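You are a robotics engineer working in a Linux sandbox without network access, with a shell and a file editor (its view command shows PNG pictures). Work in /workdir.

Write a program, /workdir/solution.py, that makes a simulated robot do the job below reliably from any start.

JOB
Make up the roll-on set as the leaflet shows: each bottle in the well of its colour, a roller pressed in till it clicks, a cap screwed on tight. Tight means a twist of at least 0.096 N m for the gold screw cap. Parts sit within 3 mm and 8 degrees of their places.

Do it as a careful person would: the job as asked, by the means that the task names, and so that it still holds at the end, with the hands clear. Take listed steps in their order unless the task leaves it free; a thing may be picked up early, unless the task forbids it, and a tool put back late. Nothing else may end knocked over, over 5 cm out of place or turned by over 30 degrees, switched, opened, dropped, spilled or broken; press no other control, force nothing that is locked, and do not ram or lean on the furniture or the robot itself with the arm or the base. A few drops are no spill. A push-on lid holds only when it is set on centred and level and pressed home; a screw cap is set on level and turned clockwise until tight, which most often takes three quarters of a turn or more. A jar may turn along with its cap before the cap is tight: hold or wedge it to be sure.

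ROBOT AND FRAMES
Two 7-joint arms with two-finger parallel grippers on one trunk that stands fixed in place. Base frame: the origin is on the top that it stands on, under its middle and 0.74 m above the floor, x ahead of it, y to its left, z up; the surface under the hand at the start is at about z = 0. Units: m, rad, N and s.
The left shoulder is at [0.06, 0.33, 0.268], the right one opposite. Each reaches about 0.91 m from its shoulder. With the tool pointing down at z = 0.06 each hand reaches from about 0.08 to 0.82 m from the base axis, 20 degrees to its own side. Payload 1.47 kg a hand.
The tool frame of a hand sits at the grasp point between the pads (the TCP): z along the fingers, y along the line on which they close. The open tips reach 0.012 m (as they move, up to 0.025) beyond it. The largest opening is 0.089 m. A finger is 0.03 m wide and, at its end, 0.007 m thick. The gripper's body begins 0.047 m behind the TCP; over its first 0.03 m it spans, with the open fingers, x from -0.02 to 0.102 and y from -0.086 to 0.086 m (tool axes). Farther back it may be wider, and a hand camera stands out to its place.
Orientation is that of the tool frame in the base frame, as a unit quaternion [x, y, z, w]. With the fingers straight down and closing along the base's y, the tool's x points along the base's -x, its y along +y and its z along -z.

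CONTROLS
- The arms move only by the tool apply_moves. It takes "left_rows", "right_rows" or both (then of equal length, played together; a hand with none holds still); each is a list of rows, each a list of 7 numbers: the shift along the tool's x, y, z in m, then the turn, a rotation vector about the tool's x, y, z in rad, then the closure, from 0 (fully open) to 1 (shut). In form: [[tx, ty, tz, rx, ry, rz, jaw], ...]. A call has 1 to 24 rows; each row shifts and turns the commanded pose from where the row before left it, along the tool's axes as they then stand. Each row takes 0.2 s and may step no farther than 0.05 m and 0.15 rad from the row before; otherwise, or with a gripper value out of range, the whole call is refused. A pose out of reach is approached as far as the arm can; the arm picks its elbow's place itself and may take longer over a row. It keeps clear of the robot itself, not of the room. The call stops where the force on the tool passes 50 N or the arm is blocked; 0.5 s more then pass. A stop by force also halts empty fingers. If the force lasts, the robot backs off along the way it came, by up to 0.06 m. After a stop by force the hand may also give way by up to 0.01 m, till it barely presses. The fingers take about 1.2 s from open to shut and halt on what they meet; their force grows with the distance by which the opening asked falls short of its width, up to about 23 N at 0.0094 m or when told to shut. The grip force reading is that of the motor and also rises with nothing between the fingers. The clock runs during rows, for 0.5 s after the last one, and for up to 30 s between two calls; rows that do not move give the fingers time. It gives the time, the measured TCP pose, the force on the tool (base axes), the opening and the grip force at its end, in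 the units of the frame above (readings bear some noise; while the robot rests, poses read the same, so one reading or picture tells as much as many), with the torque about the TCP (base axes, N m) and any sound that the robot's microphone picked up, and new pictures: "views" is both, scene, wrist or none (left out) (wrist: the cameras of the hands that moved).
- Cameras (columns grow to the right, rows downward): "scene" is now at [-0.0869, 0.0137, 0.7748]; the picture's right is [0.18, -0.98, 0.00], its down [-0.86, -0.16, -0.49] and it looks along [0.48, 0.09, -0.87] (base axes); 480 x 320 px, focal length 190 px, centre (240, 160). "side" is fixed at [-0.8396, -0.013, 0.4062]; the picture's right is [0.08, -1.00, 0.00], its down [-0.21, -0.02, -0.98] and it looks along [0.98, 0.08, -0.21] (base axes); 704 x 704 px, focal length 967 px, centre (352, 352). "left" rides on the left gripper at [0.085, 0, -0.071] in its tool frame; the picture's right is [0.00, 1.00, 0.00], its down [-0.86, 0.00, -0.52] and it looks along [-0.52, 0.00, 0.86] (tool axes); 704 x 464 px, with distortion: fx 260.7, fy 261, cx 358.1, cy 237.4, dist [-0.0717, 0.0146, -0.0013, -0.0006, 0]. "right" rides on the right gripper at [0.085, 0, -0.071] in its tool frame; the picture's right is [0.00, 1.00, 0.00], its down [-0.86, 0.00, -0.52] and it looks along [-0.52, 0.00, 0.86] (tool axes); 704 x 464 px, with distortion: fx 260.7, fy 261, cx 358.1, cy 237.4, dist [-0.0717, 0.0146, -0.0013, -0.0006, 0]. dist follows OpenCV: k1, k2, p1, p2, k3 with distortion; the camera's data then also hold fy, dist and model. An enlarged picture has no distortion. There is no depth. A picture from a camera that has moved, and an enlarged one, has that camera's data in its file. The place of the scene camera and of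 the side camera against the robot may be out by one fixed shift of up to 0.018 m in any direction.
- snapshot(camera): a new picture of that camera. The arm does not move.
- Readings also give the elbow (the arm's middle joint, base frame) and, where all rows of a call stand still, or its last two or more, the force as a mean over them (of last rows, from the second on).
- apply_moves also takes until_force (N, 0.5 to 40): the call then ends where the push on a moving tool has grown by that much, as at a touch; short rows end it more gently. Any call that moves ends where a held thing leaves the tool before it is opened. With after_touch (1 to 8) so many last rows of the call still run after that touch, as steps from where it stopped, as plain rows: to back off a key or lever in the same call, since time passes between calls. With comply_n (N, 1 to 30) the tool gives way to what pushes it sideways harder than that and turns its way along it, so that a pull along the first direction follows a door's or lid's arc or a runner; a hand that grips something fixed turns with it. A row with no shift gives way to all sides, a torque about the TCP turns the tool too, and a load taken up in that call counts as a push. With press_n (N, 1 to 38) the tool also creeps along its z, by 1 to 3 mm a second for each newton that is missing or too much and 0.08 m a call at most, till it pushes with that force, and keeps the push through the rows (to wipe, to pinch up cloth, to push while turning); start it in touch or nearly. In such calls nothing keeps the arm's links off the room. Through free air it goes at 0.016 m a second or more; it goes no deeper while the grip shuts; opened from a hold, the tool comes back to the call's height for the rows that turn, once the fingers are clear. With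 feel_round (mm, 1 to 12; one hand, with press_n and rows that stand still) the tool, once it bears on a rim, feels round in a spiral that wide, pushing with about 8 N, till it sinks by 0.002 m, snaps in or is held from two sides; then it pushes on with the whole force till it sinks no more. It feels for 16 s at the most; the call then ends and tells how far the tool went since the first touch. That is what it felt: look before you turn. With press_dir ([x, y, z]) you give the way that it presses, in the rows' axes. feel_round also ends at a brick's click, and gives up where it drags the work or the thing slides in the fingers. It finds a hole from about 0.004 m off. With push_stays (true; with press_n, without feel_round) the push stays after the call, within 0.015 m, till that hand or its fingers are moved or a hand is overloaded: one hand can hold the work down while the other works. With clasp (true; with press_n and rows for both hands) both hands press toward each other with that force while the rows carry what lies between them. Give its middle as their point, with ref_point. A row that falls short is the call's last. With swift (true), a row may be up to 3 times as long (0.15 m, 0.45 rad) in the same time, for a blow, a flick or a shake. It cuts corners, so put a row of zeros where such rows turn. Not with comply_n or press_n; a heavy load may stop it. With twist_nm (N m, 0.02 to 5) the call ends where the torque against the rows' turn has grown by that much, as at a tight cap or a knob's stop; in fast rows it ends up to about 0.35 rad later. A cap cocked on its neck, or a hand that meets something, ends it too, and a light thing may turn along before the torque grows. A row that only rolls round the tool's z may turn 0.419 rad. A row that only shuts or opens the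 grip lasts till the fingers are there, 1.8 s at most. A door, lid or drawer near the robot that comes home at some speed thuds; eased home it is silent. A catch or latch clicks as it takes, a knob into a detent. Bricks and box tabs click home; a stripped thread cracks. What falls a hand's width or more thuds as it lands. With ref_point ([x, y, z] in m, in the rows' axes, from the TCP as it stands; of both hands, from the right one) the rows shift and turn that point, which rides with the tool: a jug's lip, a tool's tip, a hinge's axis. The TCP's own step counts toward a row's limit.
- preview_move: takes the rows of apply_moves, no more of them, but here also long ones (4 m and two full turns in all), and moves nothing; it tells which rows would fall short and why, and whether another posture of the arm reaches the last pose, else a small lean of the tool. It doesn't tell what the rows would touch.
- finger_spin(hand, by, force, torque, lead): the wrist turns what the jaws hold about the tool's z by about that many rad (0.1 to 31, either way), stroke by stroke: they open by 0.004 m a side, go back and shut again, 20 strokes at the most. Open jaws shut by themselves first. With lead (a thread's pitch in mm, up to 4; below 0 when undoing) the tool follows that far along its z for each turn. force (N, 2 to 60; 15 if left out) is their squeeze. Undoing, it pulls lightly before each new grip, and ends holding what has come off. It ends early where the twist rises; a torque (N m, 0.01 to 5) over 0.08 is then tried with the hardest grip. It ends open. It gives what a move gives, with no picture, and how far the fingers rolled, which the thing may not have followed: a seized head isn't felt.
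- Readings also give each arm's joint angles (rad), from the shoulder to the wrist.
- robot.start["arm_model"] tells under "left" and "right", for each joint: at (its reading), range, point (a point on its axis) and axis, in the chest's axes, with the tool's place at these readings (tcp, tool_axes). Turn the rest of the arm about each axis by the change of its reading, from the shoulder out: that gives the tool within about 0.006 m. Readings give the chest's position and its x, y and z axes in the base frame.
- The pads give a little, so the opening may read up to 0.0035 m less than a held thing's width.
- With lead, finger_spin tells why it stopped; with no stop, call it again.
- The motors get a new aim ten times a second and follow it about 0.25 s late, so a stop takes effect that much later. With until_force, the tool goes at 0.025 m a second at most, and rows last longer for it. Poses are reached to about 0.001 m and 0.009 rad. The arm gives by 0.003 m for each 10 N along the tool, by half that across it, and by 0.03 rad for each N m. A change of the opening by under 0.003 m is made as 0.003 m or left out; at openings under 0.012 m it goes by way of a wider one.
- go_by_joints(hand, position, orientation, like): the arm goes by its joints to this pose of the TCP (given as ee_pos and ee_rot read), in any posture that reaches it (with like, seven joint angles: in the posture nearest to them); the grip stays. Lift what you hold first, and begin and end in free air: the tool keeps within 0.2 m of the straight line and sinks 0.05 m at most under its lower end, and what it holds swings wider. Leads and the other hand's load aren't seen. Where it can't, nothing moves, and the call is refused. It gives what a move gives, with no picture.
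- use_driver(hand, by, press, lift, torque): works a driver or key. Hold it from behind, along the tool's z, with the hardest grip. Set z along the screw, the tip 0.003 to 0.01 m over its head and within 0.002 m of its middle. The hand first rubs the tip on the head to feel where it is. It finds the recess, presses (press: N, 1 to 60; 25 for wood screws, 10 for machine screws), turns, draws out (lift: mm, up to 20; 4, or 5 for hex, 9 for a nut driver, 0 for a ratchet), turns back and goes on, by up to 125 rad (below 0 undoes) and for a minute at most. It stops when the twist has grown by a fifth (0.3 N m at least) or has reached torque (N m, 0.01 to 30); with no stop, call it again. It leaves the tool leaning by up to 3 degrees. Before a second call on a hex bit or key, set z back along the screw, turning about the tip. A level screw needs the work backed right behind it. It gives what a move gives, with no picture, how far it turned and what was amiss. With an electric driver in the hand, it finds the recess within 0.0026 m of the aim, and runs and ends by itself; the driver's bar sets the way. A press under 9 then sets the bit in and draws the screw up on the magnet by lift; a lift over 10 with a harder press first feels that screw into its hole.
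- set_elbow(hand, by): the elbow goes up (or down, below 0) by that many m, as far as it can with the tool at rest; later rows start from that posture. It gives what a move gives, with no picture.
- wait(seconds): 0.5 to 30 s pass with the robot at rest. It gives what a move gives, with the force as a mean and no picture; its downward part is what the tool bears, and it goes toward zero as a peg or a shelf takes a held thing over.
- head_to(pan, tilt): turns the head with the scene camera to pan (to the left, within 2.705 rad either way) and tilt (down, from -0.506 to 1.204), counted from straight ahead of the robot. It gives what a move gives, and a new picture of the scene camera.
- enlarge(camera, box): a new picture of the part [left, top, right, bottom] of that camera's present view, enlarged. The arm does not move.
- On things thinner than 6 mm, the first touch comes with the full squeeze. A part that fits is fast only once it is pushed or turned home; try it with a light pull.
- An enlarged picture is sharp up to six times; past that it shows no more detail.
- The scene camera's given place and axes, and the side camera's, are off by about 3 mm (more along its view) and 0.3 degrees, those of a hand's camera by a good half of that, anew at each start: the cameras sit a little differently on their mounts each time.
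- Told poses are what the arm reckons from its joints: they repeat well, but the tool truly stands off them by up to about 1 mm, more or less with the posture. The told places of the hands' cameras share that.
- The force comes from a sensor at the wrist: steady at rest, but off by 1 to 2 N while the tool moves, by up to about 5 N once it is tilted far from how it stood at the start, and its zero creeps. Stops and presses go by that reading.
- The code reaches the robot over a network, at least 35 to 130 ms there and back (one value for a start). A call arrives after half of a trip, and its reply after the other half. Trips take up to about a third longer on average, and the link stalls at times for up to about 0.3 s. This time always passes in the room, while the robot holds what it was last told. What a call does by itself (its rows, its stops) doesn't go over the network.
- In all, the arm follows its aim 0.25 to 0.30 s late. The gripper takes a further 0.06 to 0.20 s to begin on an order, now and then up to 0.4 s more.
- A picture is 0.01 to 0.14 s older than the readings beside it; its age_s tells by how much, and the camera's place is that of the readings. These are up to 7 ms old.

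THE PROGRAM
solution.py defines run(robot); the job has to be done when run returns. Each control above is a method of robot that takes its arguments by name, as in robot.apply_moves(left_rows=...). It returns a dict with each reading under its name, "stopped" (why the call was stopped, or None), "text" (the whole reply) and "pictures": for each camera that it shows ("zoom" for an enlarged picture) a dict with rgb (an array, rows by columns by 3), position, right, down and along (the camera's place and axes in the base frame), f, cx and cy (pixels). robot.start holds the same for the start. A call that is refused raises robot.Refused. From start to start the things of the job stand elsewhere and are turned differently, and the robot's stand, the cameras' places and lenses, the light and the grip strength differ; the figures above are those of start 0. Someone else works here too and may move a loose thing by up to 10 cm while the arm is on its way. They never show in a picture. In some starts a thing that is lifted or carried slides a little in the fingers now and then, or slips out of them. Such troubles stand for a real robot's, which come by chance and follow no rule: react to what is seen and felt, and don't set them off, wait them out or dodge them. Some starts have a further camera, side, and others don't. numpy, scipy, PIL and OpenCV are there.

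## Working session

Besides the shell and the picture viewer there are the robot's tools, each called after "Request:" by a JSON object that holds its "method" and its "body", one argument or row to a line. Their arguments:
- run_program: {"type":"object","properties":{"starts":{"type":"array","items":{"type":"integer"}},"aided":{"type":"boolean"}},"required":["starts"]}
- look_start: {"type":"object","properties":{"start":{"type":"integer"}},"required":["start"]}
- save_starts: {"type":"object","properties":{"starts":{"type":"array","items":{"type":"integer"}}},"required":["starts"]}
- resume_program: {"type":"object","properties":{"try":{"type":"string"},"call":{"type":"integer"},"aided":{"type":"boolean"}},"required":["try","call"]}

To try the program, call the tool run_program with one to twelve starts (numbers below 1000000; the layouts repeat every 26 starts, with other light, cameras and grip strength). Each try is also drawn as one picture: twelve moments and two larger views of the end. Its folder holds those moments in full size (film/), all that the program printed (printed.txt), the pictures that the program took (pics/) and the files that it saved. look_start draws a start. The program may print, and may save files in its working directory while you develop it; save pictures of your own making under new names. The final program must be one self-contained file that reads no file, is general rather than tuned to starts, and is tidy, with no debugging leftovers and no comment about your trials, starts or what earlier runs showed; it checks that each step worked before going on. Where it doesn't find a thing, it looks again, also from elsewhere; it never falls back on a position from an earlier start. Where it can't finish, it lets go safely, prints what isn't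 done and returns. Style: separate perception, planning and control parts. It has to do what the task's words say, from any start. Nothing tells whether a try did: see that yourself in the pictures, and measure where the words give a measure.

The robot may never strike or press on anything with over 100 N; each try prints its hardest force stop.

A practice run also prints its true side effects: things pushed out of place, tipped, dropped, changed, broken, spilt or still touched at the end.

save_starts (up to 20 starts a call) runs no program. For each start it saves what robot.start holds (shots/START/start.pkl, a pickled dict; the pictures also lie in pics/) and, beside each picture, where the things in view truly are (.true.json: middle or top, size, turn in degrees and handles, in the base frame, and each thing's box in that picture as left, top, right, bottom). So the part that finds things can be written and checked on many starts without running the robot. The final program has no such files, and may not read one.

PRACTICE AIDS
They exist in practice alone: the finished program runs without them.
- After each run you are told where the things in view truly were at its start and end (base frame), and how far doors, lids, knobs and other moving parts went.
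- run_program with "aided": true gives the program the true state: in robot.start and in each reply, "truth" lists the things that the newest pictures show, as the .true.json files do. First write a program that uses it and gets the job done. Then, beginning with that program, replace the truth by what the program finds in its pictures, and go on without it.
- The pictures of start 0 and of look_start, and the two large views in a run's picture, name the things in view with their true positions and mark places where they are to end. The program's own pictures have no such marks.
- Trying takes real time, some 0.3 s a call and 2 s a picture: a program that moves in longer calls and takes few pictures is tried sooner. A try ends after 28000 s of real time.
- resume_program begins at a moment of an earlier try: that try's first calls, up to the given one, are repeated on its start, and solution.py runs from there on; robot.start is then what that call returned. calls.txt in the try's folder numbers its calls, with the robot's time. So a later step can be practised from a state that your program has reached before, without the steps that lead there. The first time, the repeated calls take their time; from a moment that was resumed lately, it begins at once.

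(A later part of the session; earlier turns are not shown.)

```bash
cd /workdir; ls; ls dev dev/src runs; cat dev/build.sh; cat dev/src/10_geometry.py
```

```text
dev
layouts.txt
pics
runs
shots
solution.py
start0
dev:
build.sh
e1.py
e2.py
e3.py
e4.py
kin0.py
m1.png
m2.png
mont.py
sol.py
src
t1.py
t2.py
t3.py
t4.py
t5.py
vtools.py
xlib.py

dev/src:
10_geometry.py
20_models.py
40_arm.py

runs:
002_start1
004_start0
005_start0
006_start0
007_start0
008_start0
#!/bin/bash
# usage: build.sh [extra dev files appended]
cd /workdir; cat dev/src/*.py > dev/sol.py; cat dev/sol.py "$@" > solution.py
"""Make up the roll-on set: bottles into their wells, rollers pressed in, caps screwed tight.

The file has five parts:
  GEOMETRY    poses, convex solids and the shapes of the things
  PERCEPTION  finding things in pictures by colour and outline
  PLANNING    arm kinematics, clearances, paths, grasps and hand-to-hand passes
  CONTROL     the robot's calls
  JOB         the leaflet's steps, each with its checks and its ways to recover

Lengths are in metres; poses are 4 x 4 matrices in the base frame.
"""
import itertools
from dataclasses import dataclass, field

import cv2
import numpy as np
from scipy.spatial import ConvexHull
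from scipy.spatial.transform import Rotation

# ======================================================================================
# GEOMETRY
# ======================================================================================

MM = 1e-3
DEG = np.pi / 180
X, Y, Z = np.eye(3)


def norm(v):
    return np.linalg.norm(v, axis=-1)


def unit(v):
    v = np.asarray(v, float)
    return v / np.maximum(norm(v), 1e-12)[..., None]


def pose(position=(0, 0, 0), rotation=np.eye(3)):
    matrix = np.eye(4)
    matrix[:3, :3], matrix[:3, 3] = rotation, position
    return matrix


def turn(axis, angle):
    return Rotation.from_rotvec(np.multiply(axis, angle)).as_matrix()


def frame(z, toward_x):
    """The rotation with this z axis whose x axis points as near to `toward_x` as it can."""
    z = unit(z)
    x = unit(toward_x - z * np.dot(toward_x, z))
    return np.column_stack([x, np.cross(z, x), z])


def heading(angle):
    return np.array([np.cos(angle), np.sin(angle), 0.0])


def inverse(matrix):
    return pose(-matrix[:3, :3].T @ matrix[:3, 3], matrix[:3, :3].T)


def to_world(matrix, points):
    return np.asarray(points) @ matrix[:3, :3].T + matrix[:3, 3]


def to_local(matrix, points):
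    return (np.asarray(points) - matrix[:3, 3]) @ matrix[:3, :3]


def shifted(matrix, offset):
    return pose(matrix[:3, 3] + offset, matrix[:3, :3])


def angle_between(a, b):
    return np.arccos(np.clip(np.dot(unit(a), unit(b)), -1, 1))


def rotation_between(a, b):
    """The rotation vector, in the axes of pose `a`, that turns it like pose `b`."""
    return Rotation.from_matrix(a[:3, :3].T @ b[:3, :3]).as_rotvec()


def between(a, b, share):
    position = a[:3, 3] + share * (b[:3, 3] - a[:3, 3])
    return pose(position, a[:3, :3] @ turn(rotation_between(a, b), share))


class Solid:
    """A rigid shape: a union of convex pieces, each given by its corner points."""

    def __init__(self, *pieces):
        hulls = [ConvexHull(piece) for piece in pieces]
        self.pieces = [hull.points[hull.vertices] for hull in hulls]
        self.planes = [np.unique(hull.equations.round(6), axis=0) for hull in hulls]
        self.corners = np.vstack(self.pieces)
        self.low, self.high = self.corners.min(0), self.corners.max(0)

    def distance(self, points, exact_within=0.012):
        """Signed distance of points from the solid; farther out, that from its bounding box."""
        beyond = np.maximum(self.low - points, points - self.high)
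        distance = norm(np.maximum(beyond, 0)) + np.minimum(beyond.max(-1), 0)
        near = distance < exact_within
        if near.any() and (len(self.planes) > 1 or len(self.planes[0]) > 6):
            by_piece = [(points[near] @ p[:, :3].T + p[:, 3]).max(-1) for p in self.planes]
            distance[near] = np.maximum(distance[near], np.min(by_piece, axis=0))
        return distance


@dataclass(eq=False)
class Body:
    """A solid at a pose."""
    name: str
    solid: Solid
    pose: np.ndarray

    @property
    def centre(self):
        return self.pose[:3, 3]

    @property
    def axis(self):
        return self.pose[:3, 2]

    def distance(self, points):
        return self.solid.distance(to_local(self.pose, points))


def block(x, y, z):
    """Corners of a box that spans these ranges, given in mm."""
    return np.array(list(itertools.product(x, y, z)), float) * MM


def lathe(*profile, sides=32):
    """Corners of a body turned about z from (radius, height) pairs, given in mm."""
    angles = np.arange(sides) * 2 * np.pi / sides
    return np.array([(r * np.cos(a), r * np.sin(a), z) for r, z in profile for a in angles]) * MM


def square(*profile):
    """Corners of a square body from (half width, height) pairs, given in mm."""
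    return np.vstack([block((-h, h), (-h, h), (z,)) for h, z in profile])
```

```bash
cd /workdir; cat dev/src/20_models.py; cat dev/src/40_arm.py; cat dev/t5.py
```

```text
# --- The parts. Each has its origin at its middle and its z axis toward its top. ---

BOTTLE = Solid(square((14, -33), (14, 19.5), (11, 22.5)), lathe((8.8, 22), (8.8, 32.5), (8.3, 33)))
ROLLER = Solid(lathe((4.6, -12), (5.5, -10.5), (5.5, -3)), lathe((9, -3), (9, -1.5)),
               lathe((7, -1.5), (7, 7.5), (6, 8.5)),
               lathe(*[(5 * np.cos(a), 7 + 5 * np.sin(a)) for a in np.linspace(0.3, 1.5, 5)]))
CAP = Solid(lathe((12.5, -16), (13, -15.5), (13, 15), (12, 16)))

# --- The board, in its own frame: origin on the table, x along the wells, y to the front. ---

BOARD_TOP = 0.009
STAND_TOP = 0.039
WELL_PITCH = 0.060
WELL_FLOOR = 0.015
WELL_OFFSETS = WELL_PITCH * np.array([-1.5, -0.5, 0.5, 1.5])
WELL_FRAME = Solid(square((23, -0.05), (23, 0.05)))
FURNITURE = {
    "table": Solid(block((-600, 605), (-400, 445), (-100, 0))),
    "board": Solid(block((-360, 360), (-75, 75), (-20, 9))),
    "stand": Solid(block((-135, 135), (-38, 38), (0, 39))),
    "near rack": Solid(block((-258, -172), (26, 54), (0, 21))),
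    "far rack": Solid(block((172, 258), (26, 54), (0, 21))),
    "back wall": Solid(block((-2000, 2000), (-600, -400), (-100, 2000))),
    "end wall": Solid(block((602, 800), (-2000, 2000), (-100, 2000))),
}

# --- The leaflet on its easel: origin at the middle of its foot, y to the front. ---

LEAFLET_SHEET = np.array([(x, y, z) for x in (-210, 210) for y, z in ((0, 0), (0, 2), (-152, 265), (-154, 264))]) * MM
LEAFLET = Solid(np.vstack([LEAFLET_SHEET, block((-210, 210), (-193,), (0,))]))

# --- The robot's own fixed parts; the mast turns with the head. ---

MAST = Solid(lathe((50, 0), (50, 47), (43, 90), sides=12), block((-100, 70), (-31, 31), (88, 118)),
             np.vstack([block((-19, 19), (-19, 19), (110,)), block((-145, -100), (-22, 22), (760,))]))
ARM_FOOT = Solid(lathe((65, 0), (65, 10), sides=12), lathe((50, 0), (50, 160), (62, 230), (62, 330), sides=12))

# --- The gripper, in the tool frame. ---

FULL_OPENING = 0.0888
FINGER_HALF_WIDTH = 0.015
FINGER_THICKNESS = 0.0065
CAMERA_MOUNT = pose((0.085, 0, -0.071), frame([-0.5177, 0, 0.8556], Y))


def tip_reach(opening):
    """How far the fingertips stand beyond the TCP: the fingers swing on 55 mm links."""
    return np.sqrt(0.055 ** 2 - ((opening - 0.0179) / 2) ** 2) - 0.030


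def finger_plate(inner, outer, inset):
    """Corners of a finger's plate with its rounded end, in mm from the pad's face and from the tip."""
    arc = [(11 + (4 - inset) * np.cos(a), -4 + (4 - inset) * np.sin(a)) for a in np.linspace(0, np.pi / 2, 5)]
    outline = arc + [(15 - inset, -36)]
    return np.array([(side * x, y, z) for x, z in outline for side in (-1, 1) for y in (inner, outer)]) * MM


def fingers(opening):
    """The two fingers at this opening: pad, plate and backing bar of each."""
    one = [finger_plate(0, 2, 0.5), finger_plate(2, 6.5, 0), block((-7, 7), (6.5, 13), (-45, -5))]
    return Solid(*[(piece + (0, opening / 2, tip_reach(opening))) * (1, side, 1) for side in (-1, 1) for piece in one])


# ======================================================================================
# PLANNING
# ======================================================================================

def about(axis, angles):
    """Rotations about y (axis 1) or z (axis 2), one for each angle."""
    angles = np.asarray(angles, float)
    i, j = (axis + 1) % 3, (axis + 2) % 3
    matrices = np.zeros(angles.shape + (3, 3))
    matrices[..., axis, axis] = 1
    matrices[..., i, i] = matrices[..., j, j] = np.cos(angles)
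    matrices[..., j, i] = np.sin(angles)
    matrices[..., i, j] = -np.sin(angles)
    return matrices


def wrapped(angles):
    return (angles + np.pi) % (2 * np.pi) - np.pi


class Arm:
    """Kinematics of one arm, whose joints turn about z, y, z, y, z, y, z when it stands upright."""

    LIMIT_MARGIN = np.array([0.2, 0.2, 0.2, 0.07, 0.2, 0.15, 0.12])
    LINK_RADII = np.array([0.095, 0.06, 0.065, 0.082, 0.06, 0.052, 0.052, 0.058, 0.048, 0.042])

    def __init__(self, model, chest):
        points, axes = np.array(model["point"]) + chest, unit(model["axis"])
        upright, tool = np.eye(4), pose(np.array(model["tcp"]) + chest, np.array(model["tool_axes"]).T)
        joints, self.signs = [], np.ones(7)
        for i, reading in enumerate(model["at"]):
            point, axis = to_world(upright, points[i]), upright[:3, :3] @ axes[i]
            joints.append(point)
            self.signs[i] = np.sign(axis[2 - i % 2])
            back = turn(axis, -reading)
            upright = pose(point - back @ point, back) @ upright
        tool = upright @ tool
        self.shoulder = joints[1]
        self.upper, self.fore, self.last = joints[3] - joints[1], joints[5] - joints[3], tool[:3, 3] - joints[5]
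        self.tool_axes = np.round(tool[:3, :3])
        self.low = np.array(model["range"])[:, 0] + self.LIMIT_MARGIN
        self.high = np.array(model["range"])[:, 1] - self.LIMIT_MARGIN
        self.foot = Body("arm foot", ARM_FOOT, pose(self.shoulder * (1, 1, 0)))

    def forward(self, postures):
        """Tool poses, and the centres of the spheres that cover the links, for joint angles."""
        q = np.atleast_2d(postures) * self.signs
        upper = about(2, q[:, 0]) @ about(1, q[:, 1]) @ about(2, q[:, 2])
        fore = upper @ about(1, q[:, 3])
        last = fore @ about(2, q[:, 4]) @ about(1, q[:, 5])
        elbow = self.shoulder + upper @ self.upper
        wrist = elbow + fore @ self.fore
        tools = np.tile(np.eye(4), (len(q), 1, 1))
        tools[:, :3, :3] = last @ about(2, q[:, 6]) @ self.tool_axes
        tools[:, :3, 3] = wrist + last @ self.last
        links = [self.shoulder + upper @ (self.upper * share) for share in ((0, 0, 0), (0, 0, 0.38), (0.4, 0, 0.68))]
        links += [elbow] + [wrist - fore @ (self.fore * (0, 0, share)) for share in (0.72, 0.48, 0.24, 0)]
        links += [wrist + last @ (self.last * share) for share in ((0.9, 0, 0.03), (1, 0, 0.26))]
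        return tools, np.stack(links, axis=1)

    def tool(self, posture):
        return self.forward(posture)[0][0]

    def postures(self, tool, step=0.04):
        """All postures that reach a tool pose, sampled along the last joint's range."""
        q7 = np.arange(-np.pi, np.pi, step)
        last = tool[:3, :3] @ self.tool_axes.T @ about(2, -q7)
        span = tool[:3, 3] - last @ self.last - self.shoulder
        lengths = norm(self.upper), norm(self.fore)
        bend = (norm(span) ** 2 - lengths[0] ** 2 - lengths[1] ** 2) / (2 * lengths[0] * lengths[1])
        straight = np.arctan2(self.upper[0], self.upper[2]) - np.arctan2(self.fore[0], self.fore[2])
        q4 = straight + np.arccos(np.clip(bend, -1, 1))
        in_fore = about(1, -q4) @ self.upper + self.fore
        in_last = np.einsum("nji,nj->ni", last, span)
        lean = in_fore[:, 2] / np.hypot(in_last[:, 0], in_last[:, 2])
        solvable = (np.abs(bend) < 0.97) & (np.abs(lean) < 1)
        found = []
        for wrist_side in (-1, 1):
            q6 = wrapped(wrist_side * np.arccos(np.clip(lean, -1, 1)) - np.arctan2(in_last[:, 0], in_last[:, 2]))
            turned = np.einsum("nij,nj->ni", about(1, q6), in_last)
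            q5 = np.arctan2(in_fore[:, 1], in_fore[:, 0]) - np.arctan2(turned[:, 1], turned[:, 0])
            upper = last @ about(1, -q6) @ about(2, -q5) @ about(1, -q4)
            for side in (-1, 1):
                q1 = np.arctan2(side * upper[:, 1, 2], side * upper[:, 0, 2])
                q2 = side * np.arccos(np.clip(upper[:, 2, 2], -1, 1))
                q3 = np.arctan2(side * upper[:, 2, 1], -side * upper[:, 2, 0])
                found.append(np.column_stack([q1, q2, q3, q4, wrapped(q5), q6, q7])[solvable])
        found = np.vstack(found) * self.signs
        return found[((found > self.low) & (found < self.high)).all(1)]

    def follow(self, posture, tool):
        """The posture that the arm slides into when its tool moves a short way to this pose."""
        posture = np.array(posture, float)
        for _ in range(6):
            tools = self.forward(np.vstack([posture, posture + 1e-4 * np.eye(7)]))[0]
            turns = Rotation.from_matrix(tool[:3, :3] @ tools[:, :3, :3].transpose(0, 2, 1)).as_rotvec()
            misses = np.hstack([tool[:3, 3] - tools[:, :3, 3], 0.3 * turns])
            slope = (misses[0] - misses[1:]).T / 1e-4
            posture += slope.T @ np.linalg.solve(slope @ slope.T + 1e-4 * np.eye(6), misses[0])
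        in_range = (posture > self.low - 0.7 * self.LIMIT_MARGIN) & (posture < self.high + 0.7 * self.LIMIT_MARGIN)
        return posture if in_range.all() and norm(misses[0]) < MM else None


def awkwardness(postures):
    """How far postures are from the plain one with the elbow up and the wrist unturned."""
    q = np.abs(postures)
    return 0.8 * q[..., 2] ** 2 + 0.12 * q[..., 4] ** 2 + 0.3 * np.maximum(q[..., 1] - 0.9, 0) ** 2


def travel(start, postures):
    """A measure of the time and the sweep that it takes to go from one posture to others."""
    change = np.abs(postures - start)
    return 0.4 * change.max(-1) + 0.12 * change[..., :6].sum(-1)


def hand_spheres(opening, fine=False):
    """Spheres (x, y, z, radius) that cover the gripper; `fine` gives the fingers as surface points."""
    half, tip = opening / 2 / MM, tip_reach(opening) / MM
    spheres = [(0, y, z, r) for y in (-28, 0, 28) for z, r in ((-68, 25), (-95, 30))]
    spheres += [(0, -12, -132, 38), (0, 12, -132, 38), (-38, 0, -86, 22), (-38, 0, -105, 22),
                (87, 0, -73, 21), (62, 0, -98, 13)]
    finger = [(0, half + 11, tip - 45, 15), (0, half + 26, tip - 62, 13), (0, half + 33, tip - 80, 13)]
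    if fine:
        finger += [(x, half + y, tip - z, 0) for x in np.linspace(-15, 15, 7) for y in (0, 6.5)
                   for z in ((0 if abs(x) < 15 else 2), 6, 12, 19, 27, 36)]
        finger += [(x, half + 9, tip - z, 4) for x in (-3.5, 3.5) for z in (9, 16, 24, 32)]
    else:
        finger += [(x, half + 4, tip - z, 10) for x in (-8, 8) for z in (7, 24)]
    spheres += [(x, side * y, z, r) for x, y, z, r in finger for side in (-1, 1)]
    return np.array(spheres) * MM


def cover(body):
    """Spheres (x, y, z, radius) that cover a part."""
    radius, half_length = norm(body.solid.corners[:, :2]).max(), body.solid.high[2]
    heights = np.linspace(-1, 1, 3) * (half_length - 0.6 * radius)
    return np.column_stack([to_world(body.pose, np.outer(heights, Z)), np.full(3, 1.1 * radius)])


def placed(tools, spheres):
    """Centres of the tool's spheres for each tool pose."""
    return spheres[:, :3] @ tools[:, :3, :3].transpose(0, 2, 1) + tools[:, None, :3, 3]


def gaps_to(bodies, centres, radii, horizon=0.06):
    """For each row of spheres, its least distance from the bodies, up to the horizon."""
    gaps = np.full(len(centres), horizon)
    low, high = centres.min((0, 1)), centres.max((0, 1))
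    middle, extent = (low + high)[None] / 2, norm(high - low) / 2 + np.max(radii) + horizon
    for body in bodies:
        if len(centres) and body.distance(middle)[0] < extent:
            gaps = np.minimum(gaps, (body.distance(centres) - radii).min(-1))
    return gaps


def gaps_between(centres, radii, others, other_radii):
    """For each row of spheres, its least distance from the other spheres."""
    squared = (centres ** 2).sum(-1)[..., None] + (others ** 2).sum(-1)[..., None, :]
    distances = np.sqrt(np.maximum(squared - 2 * centres @ np.swapaxes(others, -1, -2), 0))
    return (distances - radii[:, None] - other_radii).min((1, 2))


class Space:
    """The room that one arm has, with the things about it and the other arm at rest."""

    def __init__(self, arm, spheres, bodies, other=None):
        self.arm, self.spheres, self.bodies, self.other = arm, spheres, bodies, other

    def occupied(self, posture):
        """Centres and radii of the spheres that cover the arm and its hand."""
        tools, links = self.arm.forward(posture)
        return np.vstack([links[0], placed(tools, self.spheres)[0]]), np.r_[Arm.LINK_RADII, self.spheres[:, 3]]

    def gaps(self, postures, with_hand=True):
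        """The clearance of each posture; without the hand, only the hand's to the robot counts."""
        tools, links = self.arm.forward(postures)
        hand, hand_radii, link_radii = placed(tools, self.spheres), self.spheres[:, 3], Arm.LINK_RADII
        outer, outer_radii = np.hstack([links[:, 6:], hand]), np.r_[link_radii[6:], hand_radii]
        gaps = [gaps_to(self.bodies, links[:, 2:], link_radii[2:]),
                gaps_to([self.arm.foot], outer, outer_radii),
                gaps_between(hand, hand_radii, links[:, :6], link_radii[:6])]
        if with_hand:
            gaps.append(gaps_to(self.bodies, hand, hand_radii))
        if self.other is not None:
            gaps.append(gaps_between(links, link_radii, *self.other) - 0.01)
            if with_hand:
                gaps.append(gaps_between(hand, hand_radii, *self.other))
        return np.min(gaps, axis=0)

    def best_posture(self, tool, start, margin=0.012, then=()):
        """The cheapest clear posture for a tool pose from which the tool can go on straight to `then`."""
        postures = self.arm.postures(tool)
        if not len(postures):
            return None, np.inf
        costs = awkwardness(postures) + travel(start, postures)
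        order = np.argsort(costs)[:160]
        postures, gaps = postures[order], self.gaps(postures[order], with_hand=False)
        costs = np.where(gaps > margin, costs[order] + 30 * np.maximum(0.04 - gaps, 0), np.inf)
        for i in np.argsort(costs)[:24:4]:
            if np.isfinite(costs[i]) and all(self.leads_to(postures[i], goal, margin) for goal in then):
                return postures[i], costs[i]
        return None, np.inf

    def leads_to(self, posture, tool, margin):
        end = self.arm.follow(posture, tool)
        return end is not None and self.gaps(end, with_hand=False)[0] > margin / 2

    def free(self, a, b, margin):
        """Whether the joints can turn evenly from a to b, clear of things and near the straight line."""
        count = int(np.abs(b - a).max() / 0.03) + 3
        postures = np.linspace(a, b, count)
        tips = self.arm.forward(postures)[0][:, :3, 3]
        if norm(tips - np.linspace(tips[0], tips[-1], count)).max() > 0.15:
            return False
        if tips[:, 2].min() < min(tips[0, 2], tips[-1, 2]) - 0.035:
            return False
        gaps = self.gaps(postures)
        from_start, from_end = norm(tips - tips[0]), norm(tips - tips[-1])
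        needed = np.minimum(margin, np.minimum(gaps[0] + 0.1 * from_start, gaps[-1] + 0.1 * from_end) - 0.002)
        return bool((gaps >= needed).all())

    def path(self, start, goal, margin=0.018):
        """Postures to pass on the way to the goal, found by growing a tree from each end."""
        if self.free(start, goal, margin):
            return [goal]
        random = np.random.default_rng(0)
        raised = [self.arm.follow(q, shifted(self.arm.tool(q), rise * Z))
                  for rise in (0.05, 0.12) for q in (start, goal)]
        samples = [q for q in raised if q is not None]
        trees = [[[start]], [[goal]]]
        for attempt in range(400):
            spread = 0.25 + attempt / 400
            sample = start + random.random(7) * (goal - start) + random.normal(0, spread, 7)
            sample = samples[attempt] if attempt < len(samples) else np.clip(sample, self.arm.low, self.arm.high)
            if self.gaps(sample)[0] < margin:
                continue
            reached = []
            for tree in trees:
                nearest = sorted(tree, key=lambda branch: travel(branch[-1], sample))[:2]
                branch = next((b + [sample] for b in nearest if self.free(b[-1], sample, margin)), None)
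                if branch:
                    tree.append(branch)
                    reached.append(branch)
            if len(reached) == 2:
                return self.shortened(reached[0] + reached[1][-2::-1], margin)
        return None

    def shortened(self, postures, margin):
        kept, i = [], 0
        while i < len(postures) - 1:
            i = next(j for j in range(len(postures) - 1, i, -1)
                     if j == i + 1 or self.free(postures[i], postures[j], margin))
            kept.append(postures[i])
        return kept


import sys,pickle,time; sys.path.insert(0,'dev')
from sol import *
np.set_printoptions(precision=4,suppress=True,linewidth=200)
d=pickle.load(open('shots/0/start.pkl','rb'))
for h in ('left','right'):
    a=Arm(d['arm_model'][h],np.array(d['chest position']))
    print(a.signs,a.shoulder,a.upper,a.fore,a.last,a.tool_axes)
    q=np.array(d[h+'_joint angles']); T=a.tool(q); print(T[:3,3],d[h+'_ee_pos'])
    t=time.time(); P=a.postures(T); print(len(P),time.time()-t, np.abs(a.forward(P)[0]-T).max(), P[np.argmin(travel(q,P))],q)
    B=pose((0.339,0.134,0),turn(Z,45*DEG))
    bodies=[Body(n,s,B) for n,s in FURNITURE.items()]+[Body('leaflet',LEAFLET,pose((0.487,0.049,0),turn(Z,46*DEG))),Body('mast',MAST,pose())]
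    S=Space(a,hand_spheres(0.0888),bodies)
    t=time.time(); print(S.gaps(q),time.time()-t)
    for p,yaw in (((0.25,0.0,0.09),0),((0.4,0.03,0.09),135),((0.1,-0.1,0.09),0),((0.049,-0.222,0.09),0),((0.69,0.4,0.09),0)):
        t=time.time(); G=pose(p,frame(-Z,heading(yaw*DEG))); g,c=S.best_posture(G,q,then=[shifted(G,-0.07*Z)]); t1=time.time()
        path=g is not None and S.path(q,g)
        print(p,g,round(c,2),path and len(path),round(t1-t,3),round(time.time()-t1,3))
```

```bash
cd /workdir; cat dev/vtools.py dev/mont.py dev/xlib.py; cat layouts.txt | head -120
```

```text
import numpy as np, json, cv2
np.set_printoptions(precision=4,suppress=True,linewidth=200)
def load(path):
    d=json.load(open(path.replace('.png','.json'))); d={k:(np.array(v) if isinstance(v,list) else v) for k,v in d.items()}
    d['rgb']=cv2.imread(path)[:,:,::-1].copy(); return d
def Kd(p): return np.array([[p['f'],0,p['cx']],[0,p.get('fy',p['f']),p['cy']],[0,0,1.]]), np.array(p.get('dist',np.zeros(5)),float)
def ray(p,uv):
    K,D=Kd(p); n=cv2.undistortPoints(np.array(uv,float).reshape(-1,1,2),K,D).reshape(-1,2)
    d=n[:,:1]*p['right']+n[:,1:]*p['down']+p['along']; return d/np.linalg.norm(d,axis=1,keepdims=True)
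def plane(p,uv,z):
    d=ray(p,uv); return p['position']+d*((z-p['position'][2])/d[:,2:])
def proj(p,X):
    K,D=Kd(p); c=(np.array(X,float).reshape(-1,3)-p['position'])@np.array([p['right'],p['down'],p['along']]).T
    uv=cv2.projectPoints(c,np.zeros(3),np.zeros(3),K,D)[0].reshape(-1,2)
    uv[(c[:,2]<0.02)|(np.hypot(c[:,0],c[:,1])>2*c[:,2])]=np.nan; return uv
def tri(*a):
    A=np.zeros((3,3));b=np.zeros(3)
    for p,uv in a:
        d=ray(p,uv)[0]; M=np.eye(3)-np.outer(d,d); A+=M;b+=M@p['position']
    X=np.linalg.solve(A,b); return X,[np.linalg.norm(proj(p,X)[0]-uv).round(1) for p,uv in a]
def boxlines(c,h,R=np.eye(3)):
    import itertools
    V=[np.array(s) for s in itertools.product((-1,1),repeat=3)]
    return [np.linspace(c+R@(a*h),c+R@(b*h),12) for a in V for b in V if np.abs(a-b).sum()==2 and (a<=b).all()]
def cyllines(c,r,z0,z1):
    a=np.linspace(0,2*np.pi,40); return [np.c_[c[0]+r*np.cos(a),c[1]+r*np.sin(a),a*0+z] for z in (z0,z1)]
def draw(p,lines,im=None,col=(0,255,0),s=1):
    if im is None: im=cv2.resize(p['rgb'][:,:,::-1],None,fx=s,fy=s,interpolation=cv2.INTER_CUBIC)
    for L in lines:
        uv=proj(p,L)*s-0.5
        for a,b in zip(uv[:-1],uv[1:]):
            if np.isfinite(a).all() and np.isfinite(b).all(): cv2.line(im,tuple((a*16).astype(int)),tuple((b*16).astype(int)),col,1,cv2.LINE_AA,4)
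    return im
import sys,cv2,numpy as np
def mont(files,out,cols=2,scale=1.0):
    ims=[cv2.imread(f) if isinstance(f,str) else f for f in files]
    ims=[cv2.resize(i,None,fx=scale,fy=scale,interpolation=cv2.INTER_AREA if scale<1 else cv2.INTER_CUBIC) for i in ims]
    h=max(i.shape[0] for i in ims);w=max(i.shape[1] for i in ims)
    rows=(len(ims)+cols-1)//cols
    M=np.zeros((rows*h,cols*w,3),np.uint8)
    for k,i in enumerate(ims):
        M[k//cols*h:k//cols*h+i.shape[0],k%cols*w:k%cols*w+i.shape[1]]=i
    cv2.imwrite(out,M)
if __name__=='__main__':
    mont(sys.argv[4:],sys.argv[1],int(sys.argv[2]),float(sys.argv[3]))
import numpy as np, json, time, pickle
from scipy.spatial.transform import Rotation as Rot
np.set_printoptions(precision=4,suppress=True,linewidth=200)
def unit(v): v=np.asarray(v,float); return v/np.linalg.norm(v)
def frame(z,xhint):
    z=unit(z); x=np.asarray(xhint,float); x=unit(x-z*(x@z)); return np.column_stack([x,np.cross(z,x),z])
def down(deg): a=np.radians(deg); return frame([0,0,-1],[np.cos(a),np.sin(a),0])
CAM=np.array([0.085,0,-0.071]); CAMR=np.array([[0,1,0],[-0.8556,0,-0.5177],[-0.5177,0,0.8556]]).T
class X:
    def __init__(s,robot):
        s.r=robot; s.st=dict(robot.start); s.jaw={'left':0.,'right':0.}; s.log=[]
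    def up(s,r):
        s.st.update(r); s.log.append({k:v for k,v in r.items() if k!='pictures'}); return r
    def pose(s,h): return np.array(s.st[h+'_ee_pos']),Rot.from_quat(s.st[h+'_ee_rot']).as_matrix()
    def rows(s,h,p,R,step=0.04,rs=0.13,jaw=None,frm=None):
        p0,R0=frm or s.pose(h); p=np.asarray(p,float)
        rv=Rot.from_matrix(R0.T@R).as_rotvec()
        n=max(1,int(np.ceil(max(np.linalg.norm(p-p0)/step,np.linalg.norm(rv)/rs))))
        out=[]
        for i in range(n):
            Ri=R0@Rot.from_rotvec(rv*i/n).as_matrix()
            out.append([*map(float,Ri.T@(p-p0)/n),*map(float,rv/n),s.jaw[h] if jaw is None else jaw])
        return out
    def move(s,h,p,R=None,step=0.04,rs=0.13,jaw=None,quiet=False,**kw):
        if R is None: R=s.pose(h)[1]
        if jaw is not None: s.jaw[h]=jaw
        rows=s.rows(h,p,R,step,rs)
        for i in range(0,len(rows),24):
            r=s.up(s.r.apply_moves(**{h+'_rows':rows[i:i+24]},**kw))
            if r['stopped']: print('STOP',r['stopped']); break
        q,Q=s.pose(h)
        if not quiet: print(h,'t',s.st['time'],'at',q,'err mm',(q-p)*1e3,'rot',Rot.from_matrix(R.T@Q).as_rotvec(),'J',s.st[h+'_joint angles'],'F',s.st[h+'_ft_force'])
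        return r
    def grip(s,h,jaw):
        s.jaw[h]=jaw
        r=s.up(s.r.apply_moves(**{h+'_rows':[[0,0,0,0,0,0,jaw]]}))
        print('grip',jaw,'t',r['time'],r[h+'_opening'],r[h+'_grasp_force'],r[h+'_ft_force']); return r
    def joints(s,h,p,R,like=None):
        kw={} if like is None else {'like':[float(a) for a in like]}
        r=s.up(s.r.go_by_joints(hand=h,position=[float(a) for a in p],orientation=[float(a) for a in Rot.from_matrix(R).as_quat()],**kw))
        print('joints',h,r['time'],r[h+'_ee_pos'],r[h+'_joint angles'],r['stopped']); return r
    def zoom(s,h,pt,half):
        p,R=s.pose(h); c=p+R@CAM; C=R@CAMR
        v=C.T@(np.asarray(pt)-c); x,y=v[:2]/v[2]; r2=x*x+y*y; k=1-0.0717*r2+0.0146*r2*r2
        u,w=358+260.7*x*k,237+261*y*k; hh=max(half/v[2]*260.7,39)
        box=[int(max(0,u-hh*1.5)),int(max(0,w-hh)),int(min(704,u+hh*1.5)),int(min(464,w+hh))]
        return s.r.enlarge(camera=h,box=box)
2.3.5 1.16.1 4.12.0 12.3.0
== start 0 side
   blue roll-on bottle    [0.506, 0.377, 0.042] [0.028, 0.028, 0.066] -155.0 0 
   gold screw cap         [0.114, -0.066, 0.022] [0.026, 0.026, 0.032] -118.0 90 
   gold screw cap         [0.139, 0.074, 0.016] [0.026, 0.026, 0.032] 107.0 180 
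   gold screw cap         [0.587, 0.378, 0.022] [0.026, 0.026, 0.032] 45.0 90 
   gold screw cap         [0.603, 0.307, 0.022] [0.026, 0.026, 0.032] -43.0 90 
   green roll-on bottle   [0.197, -0.107, 0.042] [0.028, 0.028, 0.066] 68.0 0 
   marble oil stand       [0.339, 0.134, 0.024] [0.27, 0.076, 0.03] -135.0 0 
   purple roll-on bottle  [0.515, 0.125, 0.014] [0.028, 0.028, 0.066] -111.0 90 
   red roll-on bottle     [0.392, 0.03, 0.014] [0.028, 0.028, 0.066] 139.0 90 
   roll-on board          [0.339, 0.134, 0.011] [0.72, 0.15, 0.021] -135.0 0 
   roll-on set leaflet    [0.556, -0.018, 0.133] [0.42, 0.193, 0.265] -134.0 0 
   roller ball insert     [0.168, -0.159, 0.008] [0.018, 0.018, 0.024] -6.0 100 
   roller ball insert     [0.317, -0.034, 0.009] [0.018, 0.018, 0.024] -140.0 101 
   roller ball insert     [0.393, 0.312, 0.009] [0.018, 0.018, 0.024] -177.0 83 
   roller ball insert     [0.55, 0.215, 0.008] [0.018, 0.018, 0.024] 30.0 100 
== start 1 side
   blue roll-on bottle    [0.513, 0.301, 0.042] [0.028, 0.028, 0.066] 129.0 0 
   gold screw cap         [0.104, -0.075, 0.022] [0.026, 0.026, 0.032] 168.0 90 
   gold screw cap         [0.166, -0.033, 0.022] [0.026, 0.026, 0.032] -163.0 90 
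   gold screw cap         [0.411, 0.432, 0.013] [0.026, 0.026, 0.032] 102.0 90 
   gold screw cap         [0.442, 0.447, 0.013] [0.026, 0.026, 0.032] 177.0 90 
   green roll-on bottle   [0.222, -0.079, 0.042] [0.028, 0.028, 0.066] -36.0 0 
   marble oil stand       [0.339, 0.134, 0.024] [0.27, 0.076, 0.03] -135.0 0 
   purple roll-on bottle  [0.502, 0.24, 0.042] [0.028, 0.028, 0.066] -123.0 0 
   red roll-on bottle     [0.233, -0.007, 0.042] [0.028, 0.028, 0.066] 20.0 0 
   roll-on board          [0.339, 0.134, 0.011] [0.72, 0.15, 0.021] -135.0 0 
   roll-on set leaflet    [0.466, -0.033, 0.133] [0.42, 0.193, 0.265] -136.0 0 
   roller ball insert     [0.11, -0.215, 0.009] [0.018, 0.018, 0.024] -56.0 101 
   roller ball insert     [0.29, -0.015, 0.017] [0.018, 0.018, 0.024] -78.0 102 
   roller ball insert     [0.448, 0.26, 0.017] [0.018, 0.018, 0.024] -25.0 100 
   roller ball insert     [0.558, 0.397, 0.017] [0.018, 0.018, 0.024] -53.0 100 
== start 2 side
   blue roll-on bottle    [0.562, 0.387, 0.042] [0.028, 0.028, 0.066] 25.0 0 
   gold screw cap         [0.015, -0.156, 0.013] [0.026, 0.026, 0.032] 35.0 90 
   gold screw cap         [0.284, -0.155, 0.013] [0.026, 0.026, 0.032] -39.0 90 
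   gold screw cap         [0.291, 0.292, 0.013] [0.026, 0.026, 0.032] -30.0 90 
   gold screw cap         [0.351, 0.323, 0.013] [0.026, 0.026, 0.032] 12.0 90 
   green roll-on bottle   [0.113, 0.078, 0.014] [0.028, 0.028, 0.066] -73.0 90 
   marble oil stand       [0.339, 0.134, 0.024] [0.27, 0.076, 0.03] -135.0 0 
   purple roll-on bottle  [0.373, 0.076, 0.042] [0.028, 0.028, 0.066] 48.0 0 
   red roll-on bottle     [0.409, 0.103, 0.042] [0.028, 0.028, 0.066] 43.0 0 
   roll-on board          [0.339, 0.134, 0.011] [0.72, 0.15, 0.021] -135.0 0 
   roll-on set leaflet    [0.494, -0.081, 0.133] [0.42, 0.193, 0.265] -132.0 0 
   roller ball insert     [0.162, -0.142, 0.018] [0.018, 0.018, 0.024] -176.0 101 
   roller ball insert     [0.324, -0.012, 0.008] [0.018, 0.018, 0.024] 68.0 100 
   roller ball insert     [0.483, 0.115, 0.009] [0.018, 0.018, 0.024] 114.0 101 
   roller ball insert     [0.53, 0.349, 0.017] [0.018, 0.018, 0.024] 108.0 100 
== start 3 side
   blue roll-on bottle    [0.691, 0.362, 0.014] [0.028, 0.028, 0.066] 29.0 90 
   gold screw cap         [0.076, -0.061, 0.022] [0.026, 0.026, 0.032] 14.0 90 
   gold screw cap         [0.107, 0.085, 0.013] [0.026, 0.026, 0.032] -33.0 90 
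   gold screw cap         [0.407, 0.305, 0.022] [0.026, 0.026, 0.032] 135.0 90 
   gold screw cap         [0.544, 0.347, 0.022] [0.026, 0.026, 0.032] -126.0 90 
   green roll-on bottle   [0.159, -0.08, 0.042] [0.028, 0.028, 0.066] -18.0 0 
   marble oil stand       [0.339, 0.134, 0.024] [0.27, 0.076, 0.03] -135.0 0 
   purple roll-on bottle  [0.392, 0.009, 0.014] [0.028, 0.028, 0.066] 178.0 90 
   red roll-on bottle     [0.26, -0.045, 0.042] [0.028, 0.028, 0.066] 48.0 0 
   roll-on board          [0.339, 0.134, 0.011] [0.72, 0.15, 0.021] -135.0 0 
   roll-on set leaflet    [0.508, -0.065, 0.133] [0.42, 0.193, 0.265] -129.0 0 
   roller ball insert     [0.152, -0.182, 0.008] [0.018, 0.018, 0.024] 44.0 100 
   roller ball insert     [0.219, -0.001, 0.017] [0.018, 0.018, 0.024] -15.0 100 
   roller ball insert     [0.445, 0.099, 0.009] [0.018, 0.018, 0.024] -105.0 101 
   roller ball insert     [0.512, 0.32, 0.017] [0.018, 0.018, 0.024] -58.0 100 
== start 4 side
   blue roll-on bottle    [0.646, 0.266, 0.014] [0.028, 0.028, 0.066] -17.0 90 
   gold screw cap         [0.091, -0.044, 0.022] [0.026, 0.026, 0.032] -50.0 90 
   gold screw cap         [0.169, 0.14, 0.013] [0.026, 0.026, 0.032] 9.0 90 
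   gold screw cap         [0.387, 0.406, 0.013] [0.026, 0.026, 0.032] 157.0 90 
   gold screw cap         [0.573, 0.504, 0.013] [0.026, 0.026, 0.032] -107.0 90 
   green roll-on bottle   [0.177, -0.099, 0.042] [0.028, 0.028, 0.066] -77.0 0 
   marble oil stand       [0.339, 0.134, 0.024] [0.27, 0.076, 0.03] -135.0 0 
   purple roll-on bottle  [0.505, 0.158, 0.033] [0.028, 0.028, 0.066] -158.0 0 
   red roll-on bottle     [0.221, -0.049, 0.042] [0.028, 0.028, 0.066] 114.0 0 
   roll-on board          [0.339, 0.134, 0.011] [0.72, 0.15, 0.021] -135.0 0 
   roll-on set leaflet    [0.478, -0.081, 0.133] [0.42, 0.193, 0.265] -140.0 0 
   roller ball insert     [0.093, -0.169, 0.009] [0.018, 0.018, 0.024] -39.0 101 
   roller ball insert     [0.269, 0.196, 0.012] [0.018, 0.018, 0.024] 130.0 180 
   roller ball insert     [0.391, 0.047, 0.008] [0.018, 0.018, 0.024] -32.0 100 
   roller ball insert     [0.48, 0.262, 0.018] [0.018, 0.018, 0.024] -108.0 101 
== start 5 side
   blue roll-on bottle    [0.547, 0.29, 0.042] [0.028, 0.028, 0.066] -166.0 0 
   gold screw cap         [0.116, -0.196, 0.022] [0.026, 0.026, 0.032] -20.0 90 
   gold screw cap         [0.132, 0.091, 0.013] [0.026, 0.026, 0.032] 172.0 90 
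   gold screw cap         [0.459, 0.326, 0.016] [0.026, 0.026, 0.032] 136.0 180 
   gold screw cap         [0.618, 0.245, 0.022] [0.026, 0.026, 0.032] 74.0 90 
   green roll-on bottle   [0.112, 0.014, 0.014] [0.028, 0.028, 0.066] -157.0 90 
   marble oil stand       [0.339, 0.064, 0.024] [0.27, 0.076, 0.03] -135.0 0 
   purple roll-on bottle  [0.482, 0.036, 0.014] [0.028, 0.028, 0.066] 17.0 90 
   red roll-on bottle     [0.337, -0.128, 0.014] [0.028, 0.028, 0.066] -101.0 90 
   roll-on board          [0.339, 0.064, 0.011] [0.72, 0.15, 0.021] -135.0 0 
   roll-on set leaflet    [0.513, -0.133, 0.133] [0.42, 0.193, 0.265] -128.0 0 
   roller ball insert     [0.109, -0.107, 0.018] [0.018, 0.018, 0.024] -42.0 101 
   roller ball insert     [0.33, -0.068, 0.009] [0.018, 0.018, 0.024] -85.0 68 
   roller ball insert     [0.475, 0.205, 0.018] [0.018, 0.018, 0.024] 79.0 101 
   roller ball insert     [0.512, 0.377, 0.008] [0.018, 0.018, 0.024] 167.0 100 
== start 6 side
   blue roll-on bottle    [0.617, 0.215, 0.014] [0.028, 0.028, 0.066] -145.0 90 
   gold screw cap         [0.085, -0.071, 0.025] [0.026, 0.026, 0.032] -135.0 0 
   gold screw cap         [0.134, -0.12, 0.025] [0.026, 0.026, 0.032] -135.0 0 
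   gold screw cap         [0.513, 0.291, 0.022] [0.026, 0.026, 0.032] 41.0 90 
   gold screw cap         [0.556, 0.311, 0.022] [0.026, 0.026, 0.032] 95.0 90 
   green roll-on bottle   [0.148, -0.059, 0.042] [0.028, 0.028, 0.066] -74.0 0 
   marble oil stand       [0.339, 0.134, 0.024] [0.27, 0.076, 0.03] -135.0 0 
   purple roll-on bottle  [0.557, 0.177, 0.014] [0.028, 0.028, 0.066] -104.0 90 
   red roll-on bottle     [0.416, 0.035, 0.014] [0.028, 0.028, 0.066] 60.0 90 
   roll-on board          [0.339, 0.134, 0.011] [0.72, 0.15, 0.021] -135.0 0 
   roll-on set leaflet    [0.517, -0.047, 0.133] [0.42, 0.193, 0.265] -135.0 0 
   roller ball insert     [0.083, -0.184, 0.009] [0.018, 0.018, 0.024] 48.0 101 
   roller ball insert     [0.213, 0.021, 0.018] [0.018, 0.018, 0.024] 161.0 101 
   roller ball insert     [0.445, 0.297, 0.024] [0.018, 0.018, 0.024] -135.0 0 
   roller ball insert     [0.611, 0.345, 0.018] [0.018, 0.018, 0.024] -41.0 101 
== start 7 side
   blue roll-on bottle    [0.435, 0.399, 0.014] [0.028, 0.028, 0.066] 30.0 90 
   gold screw cap         [0.118, -0.075, 0.022] [0.026, 0.026, 0.032] -177.0 90 
   gold screw cap         [0.14, -0.132, 0.022] [0.026, 0.026, 0.032] 48.0 90 
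   gold screw cap         [0.541, 0.356, 0.022] [0.026, 0.026, 0.032] 77.0 90 
   gold screw cap         [0.597, 0.458, 0.013] [0.026, 0.026, 0.032] -9.0 90 
   green roll-on bottle   [0.079, 0.067, 0.014] [0.028, 0.028, 0.066] -97.0 90 
```

View /workdir/start0/pics/000_scene.png

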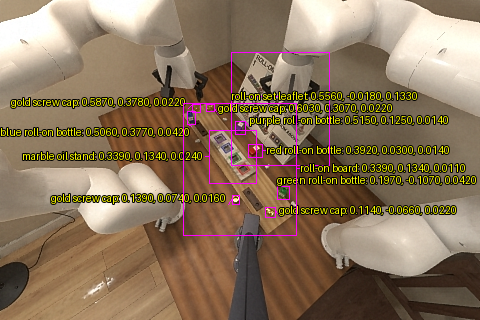

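```bash
cd /workdir; ls runs/005_start0/pics runs/008_start0/pics | tr '\n' ' '; python3 dev/mont.py dev/m1.png 2 0.9 runs/005_start0/pics/024*.png runs/005_start0/pics/026*.png runs/005_start0/pics/029*.png runs/005_start0/pics/030*.png shots/0/pics/000_left.png shots/0/pics/000_right.png
```

```text
runs/005_start0/pics: 000_left.json 000_left.png 000_right.json 000_right.png 000_scene.json 000_scene.png 000_side.json 000_side.png 007_zoom.json 007_zoom.png 010_zoom.json 010_zoom.png 014_zoom.json 014_zoom.png 015_left.json 015_left.png 017_zoom.json 017_zoom.png 018_side.json 018_side.png 023_left.json 023_left.png 024_zoom.json 024_zoom.png 025_zoom.json 025_zoom.png 026_zoom.json 026_zoom.png 029_zoom.json 029_zoom.png 030_zoom.json 030_zoom.png 031_zoom.json 031_zoom.png  runs/008_start0/pics: 000_left.json 000_left.png 000_right.json 000_right.png 000_scene.json 000_scene.png 000_side.json 000_side.png 003_left.json 003_left.png 006_left.json 006_left.png 008_left.json 008_left.png 011_left.json 011_left.png 014_right.json 014_right.png 016_right.json 016_right.png 017_zoom.json 017_zoom.png 
```

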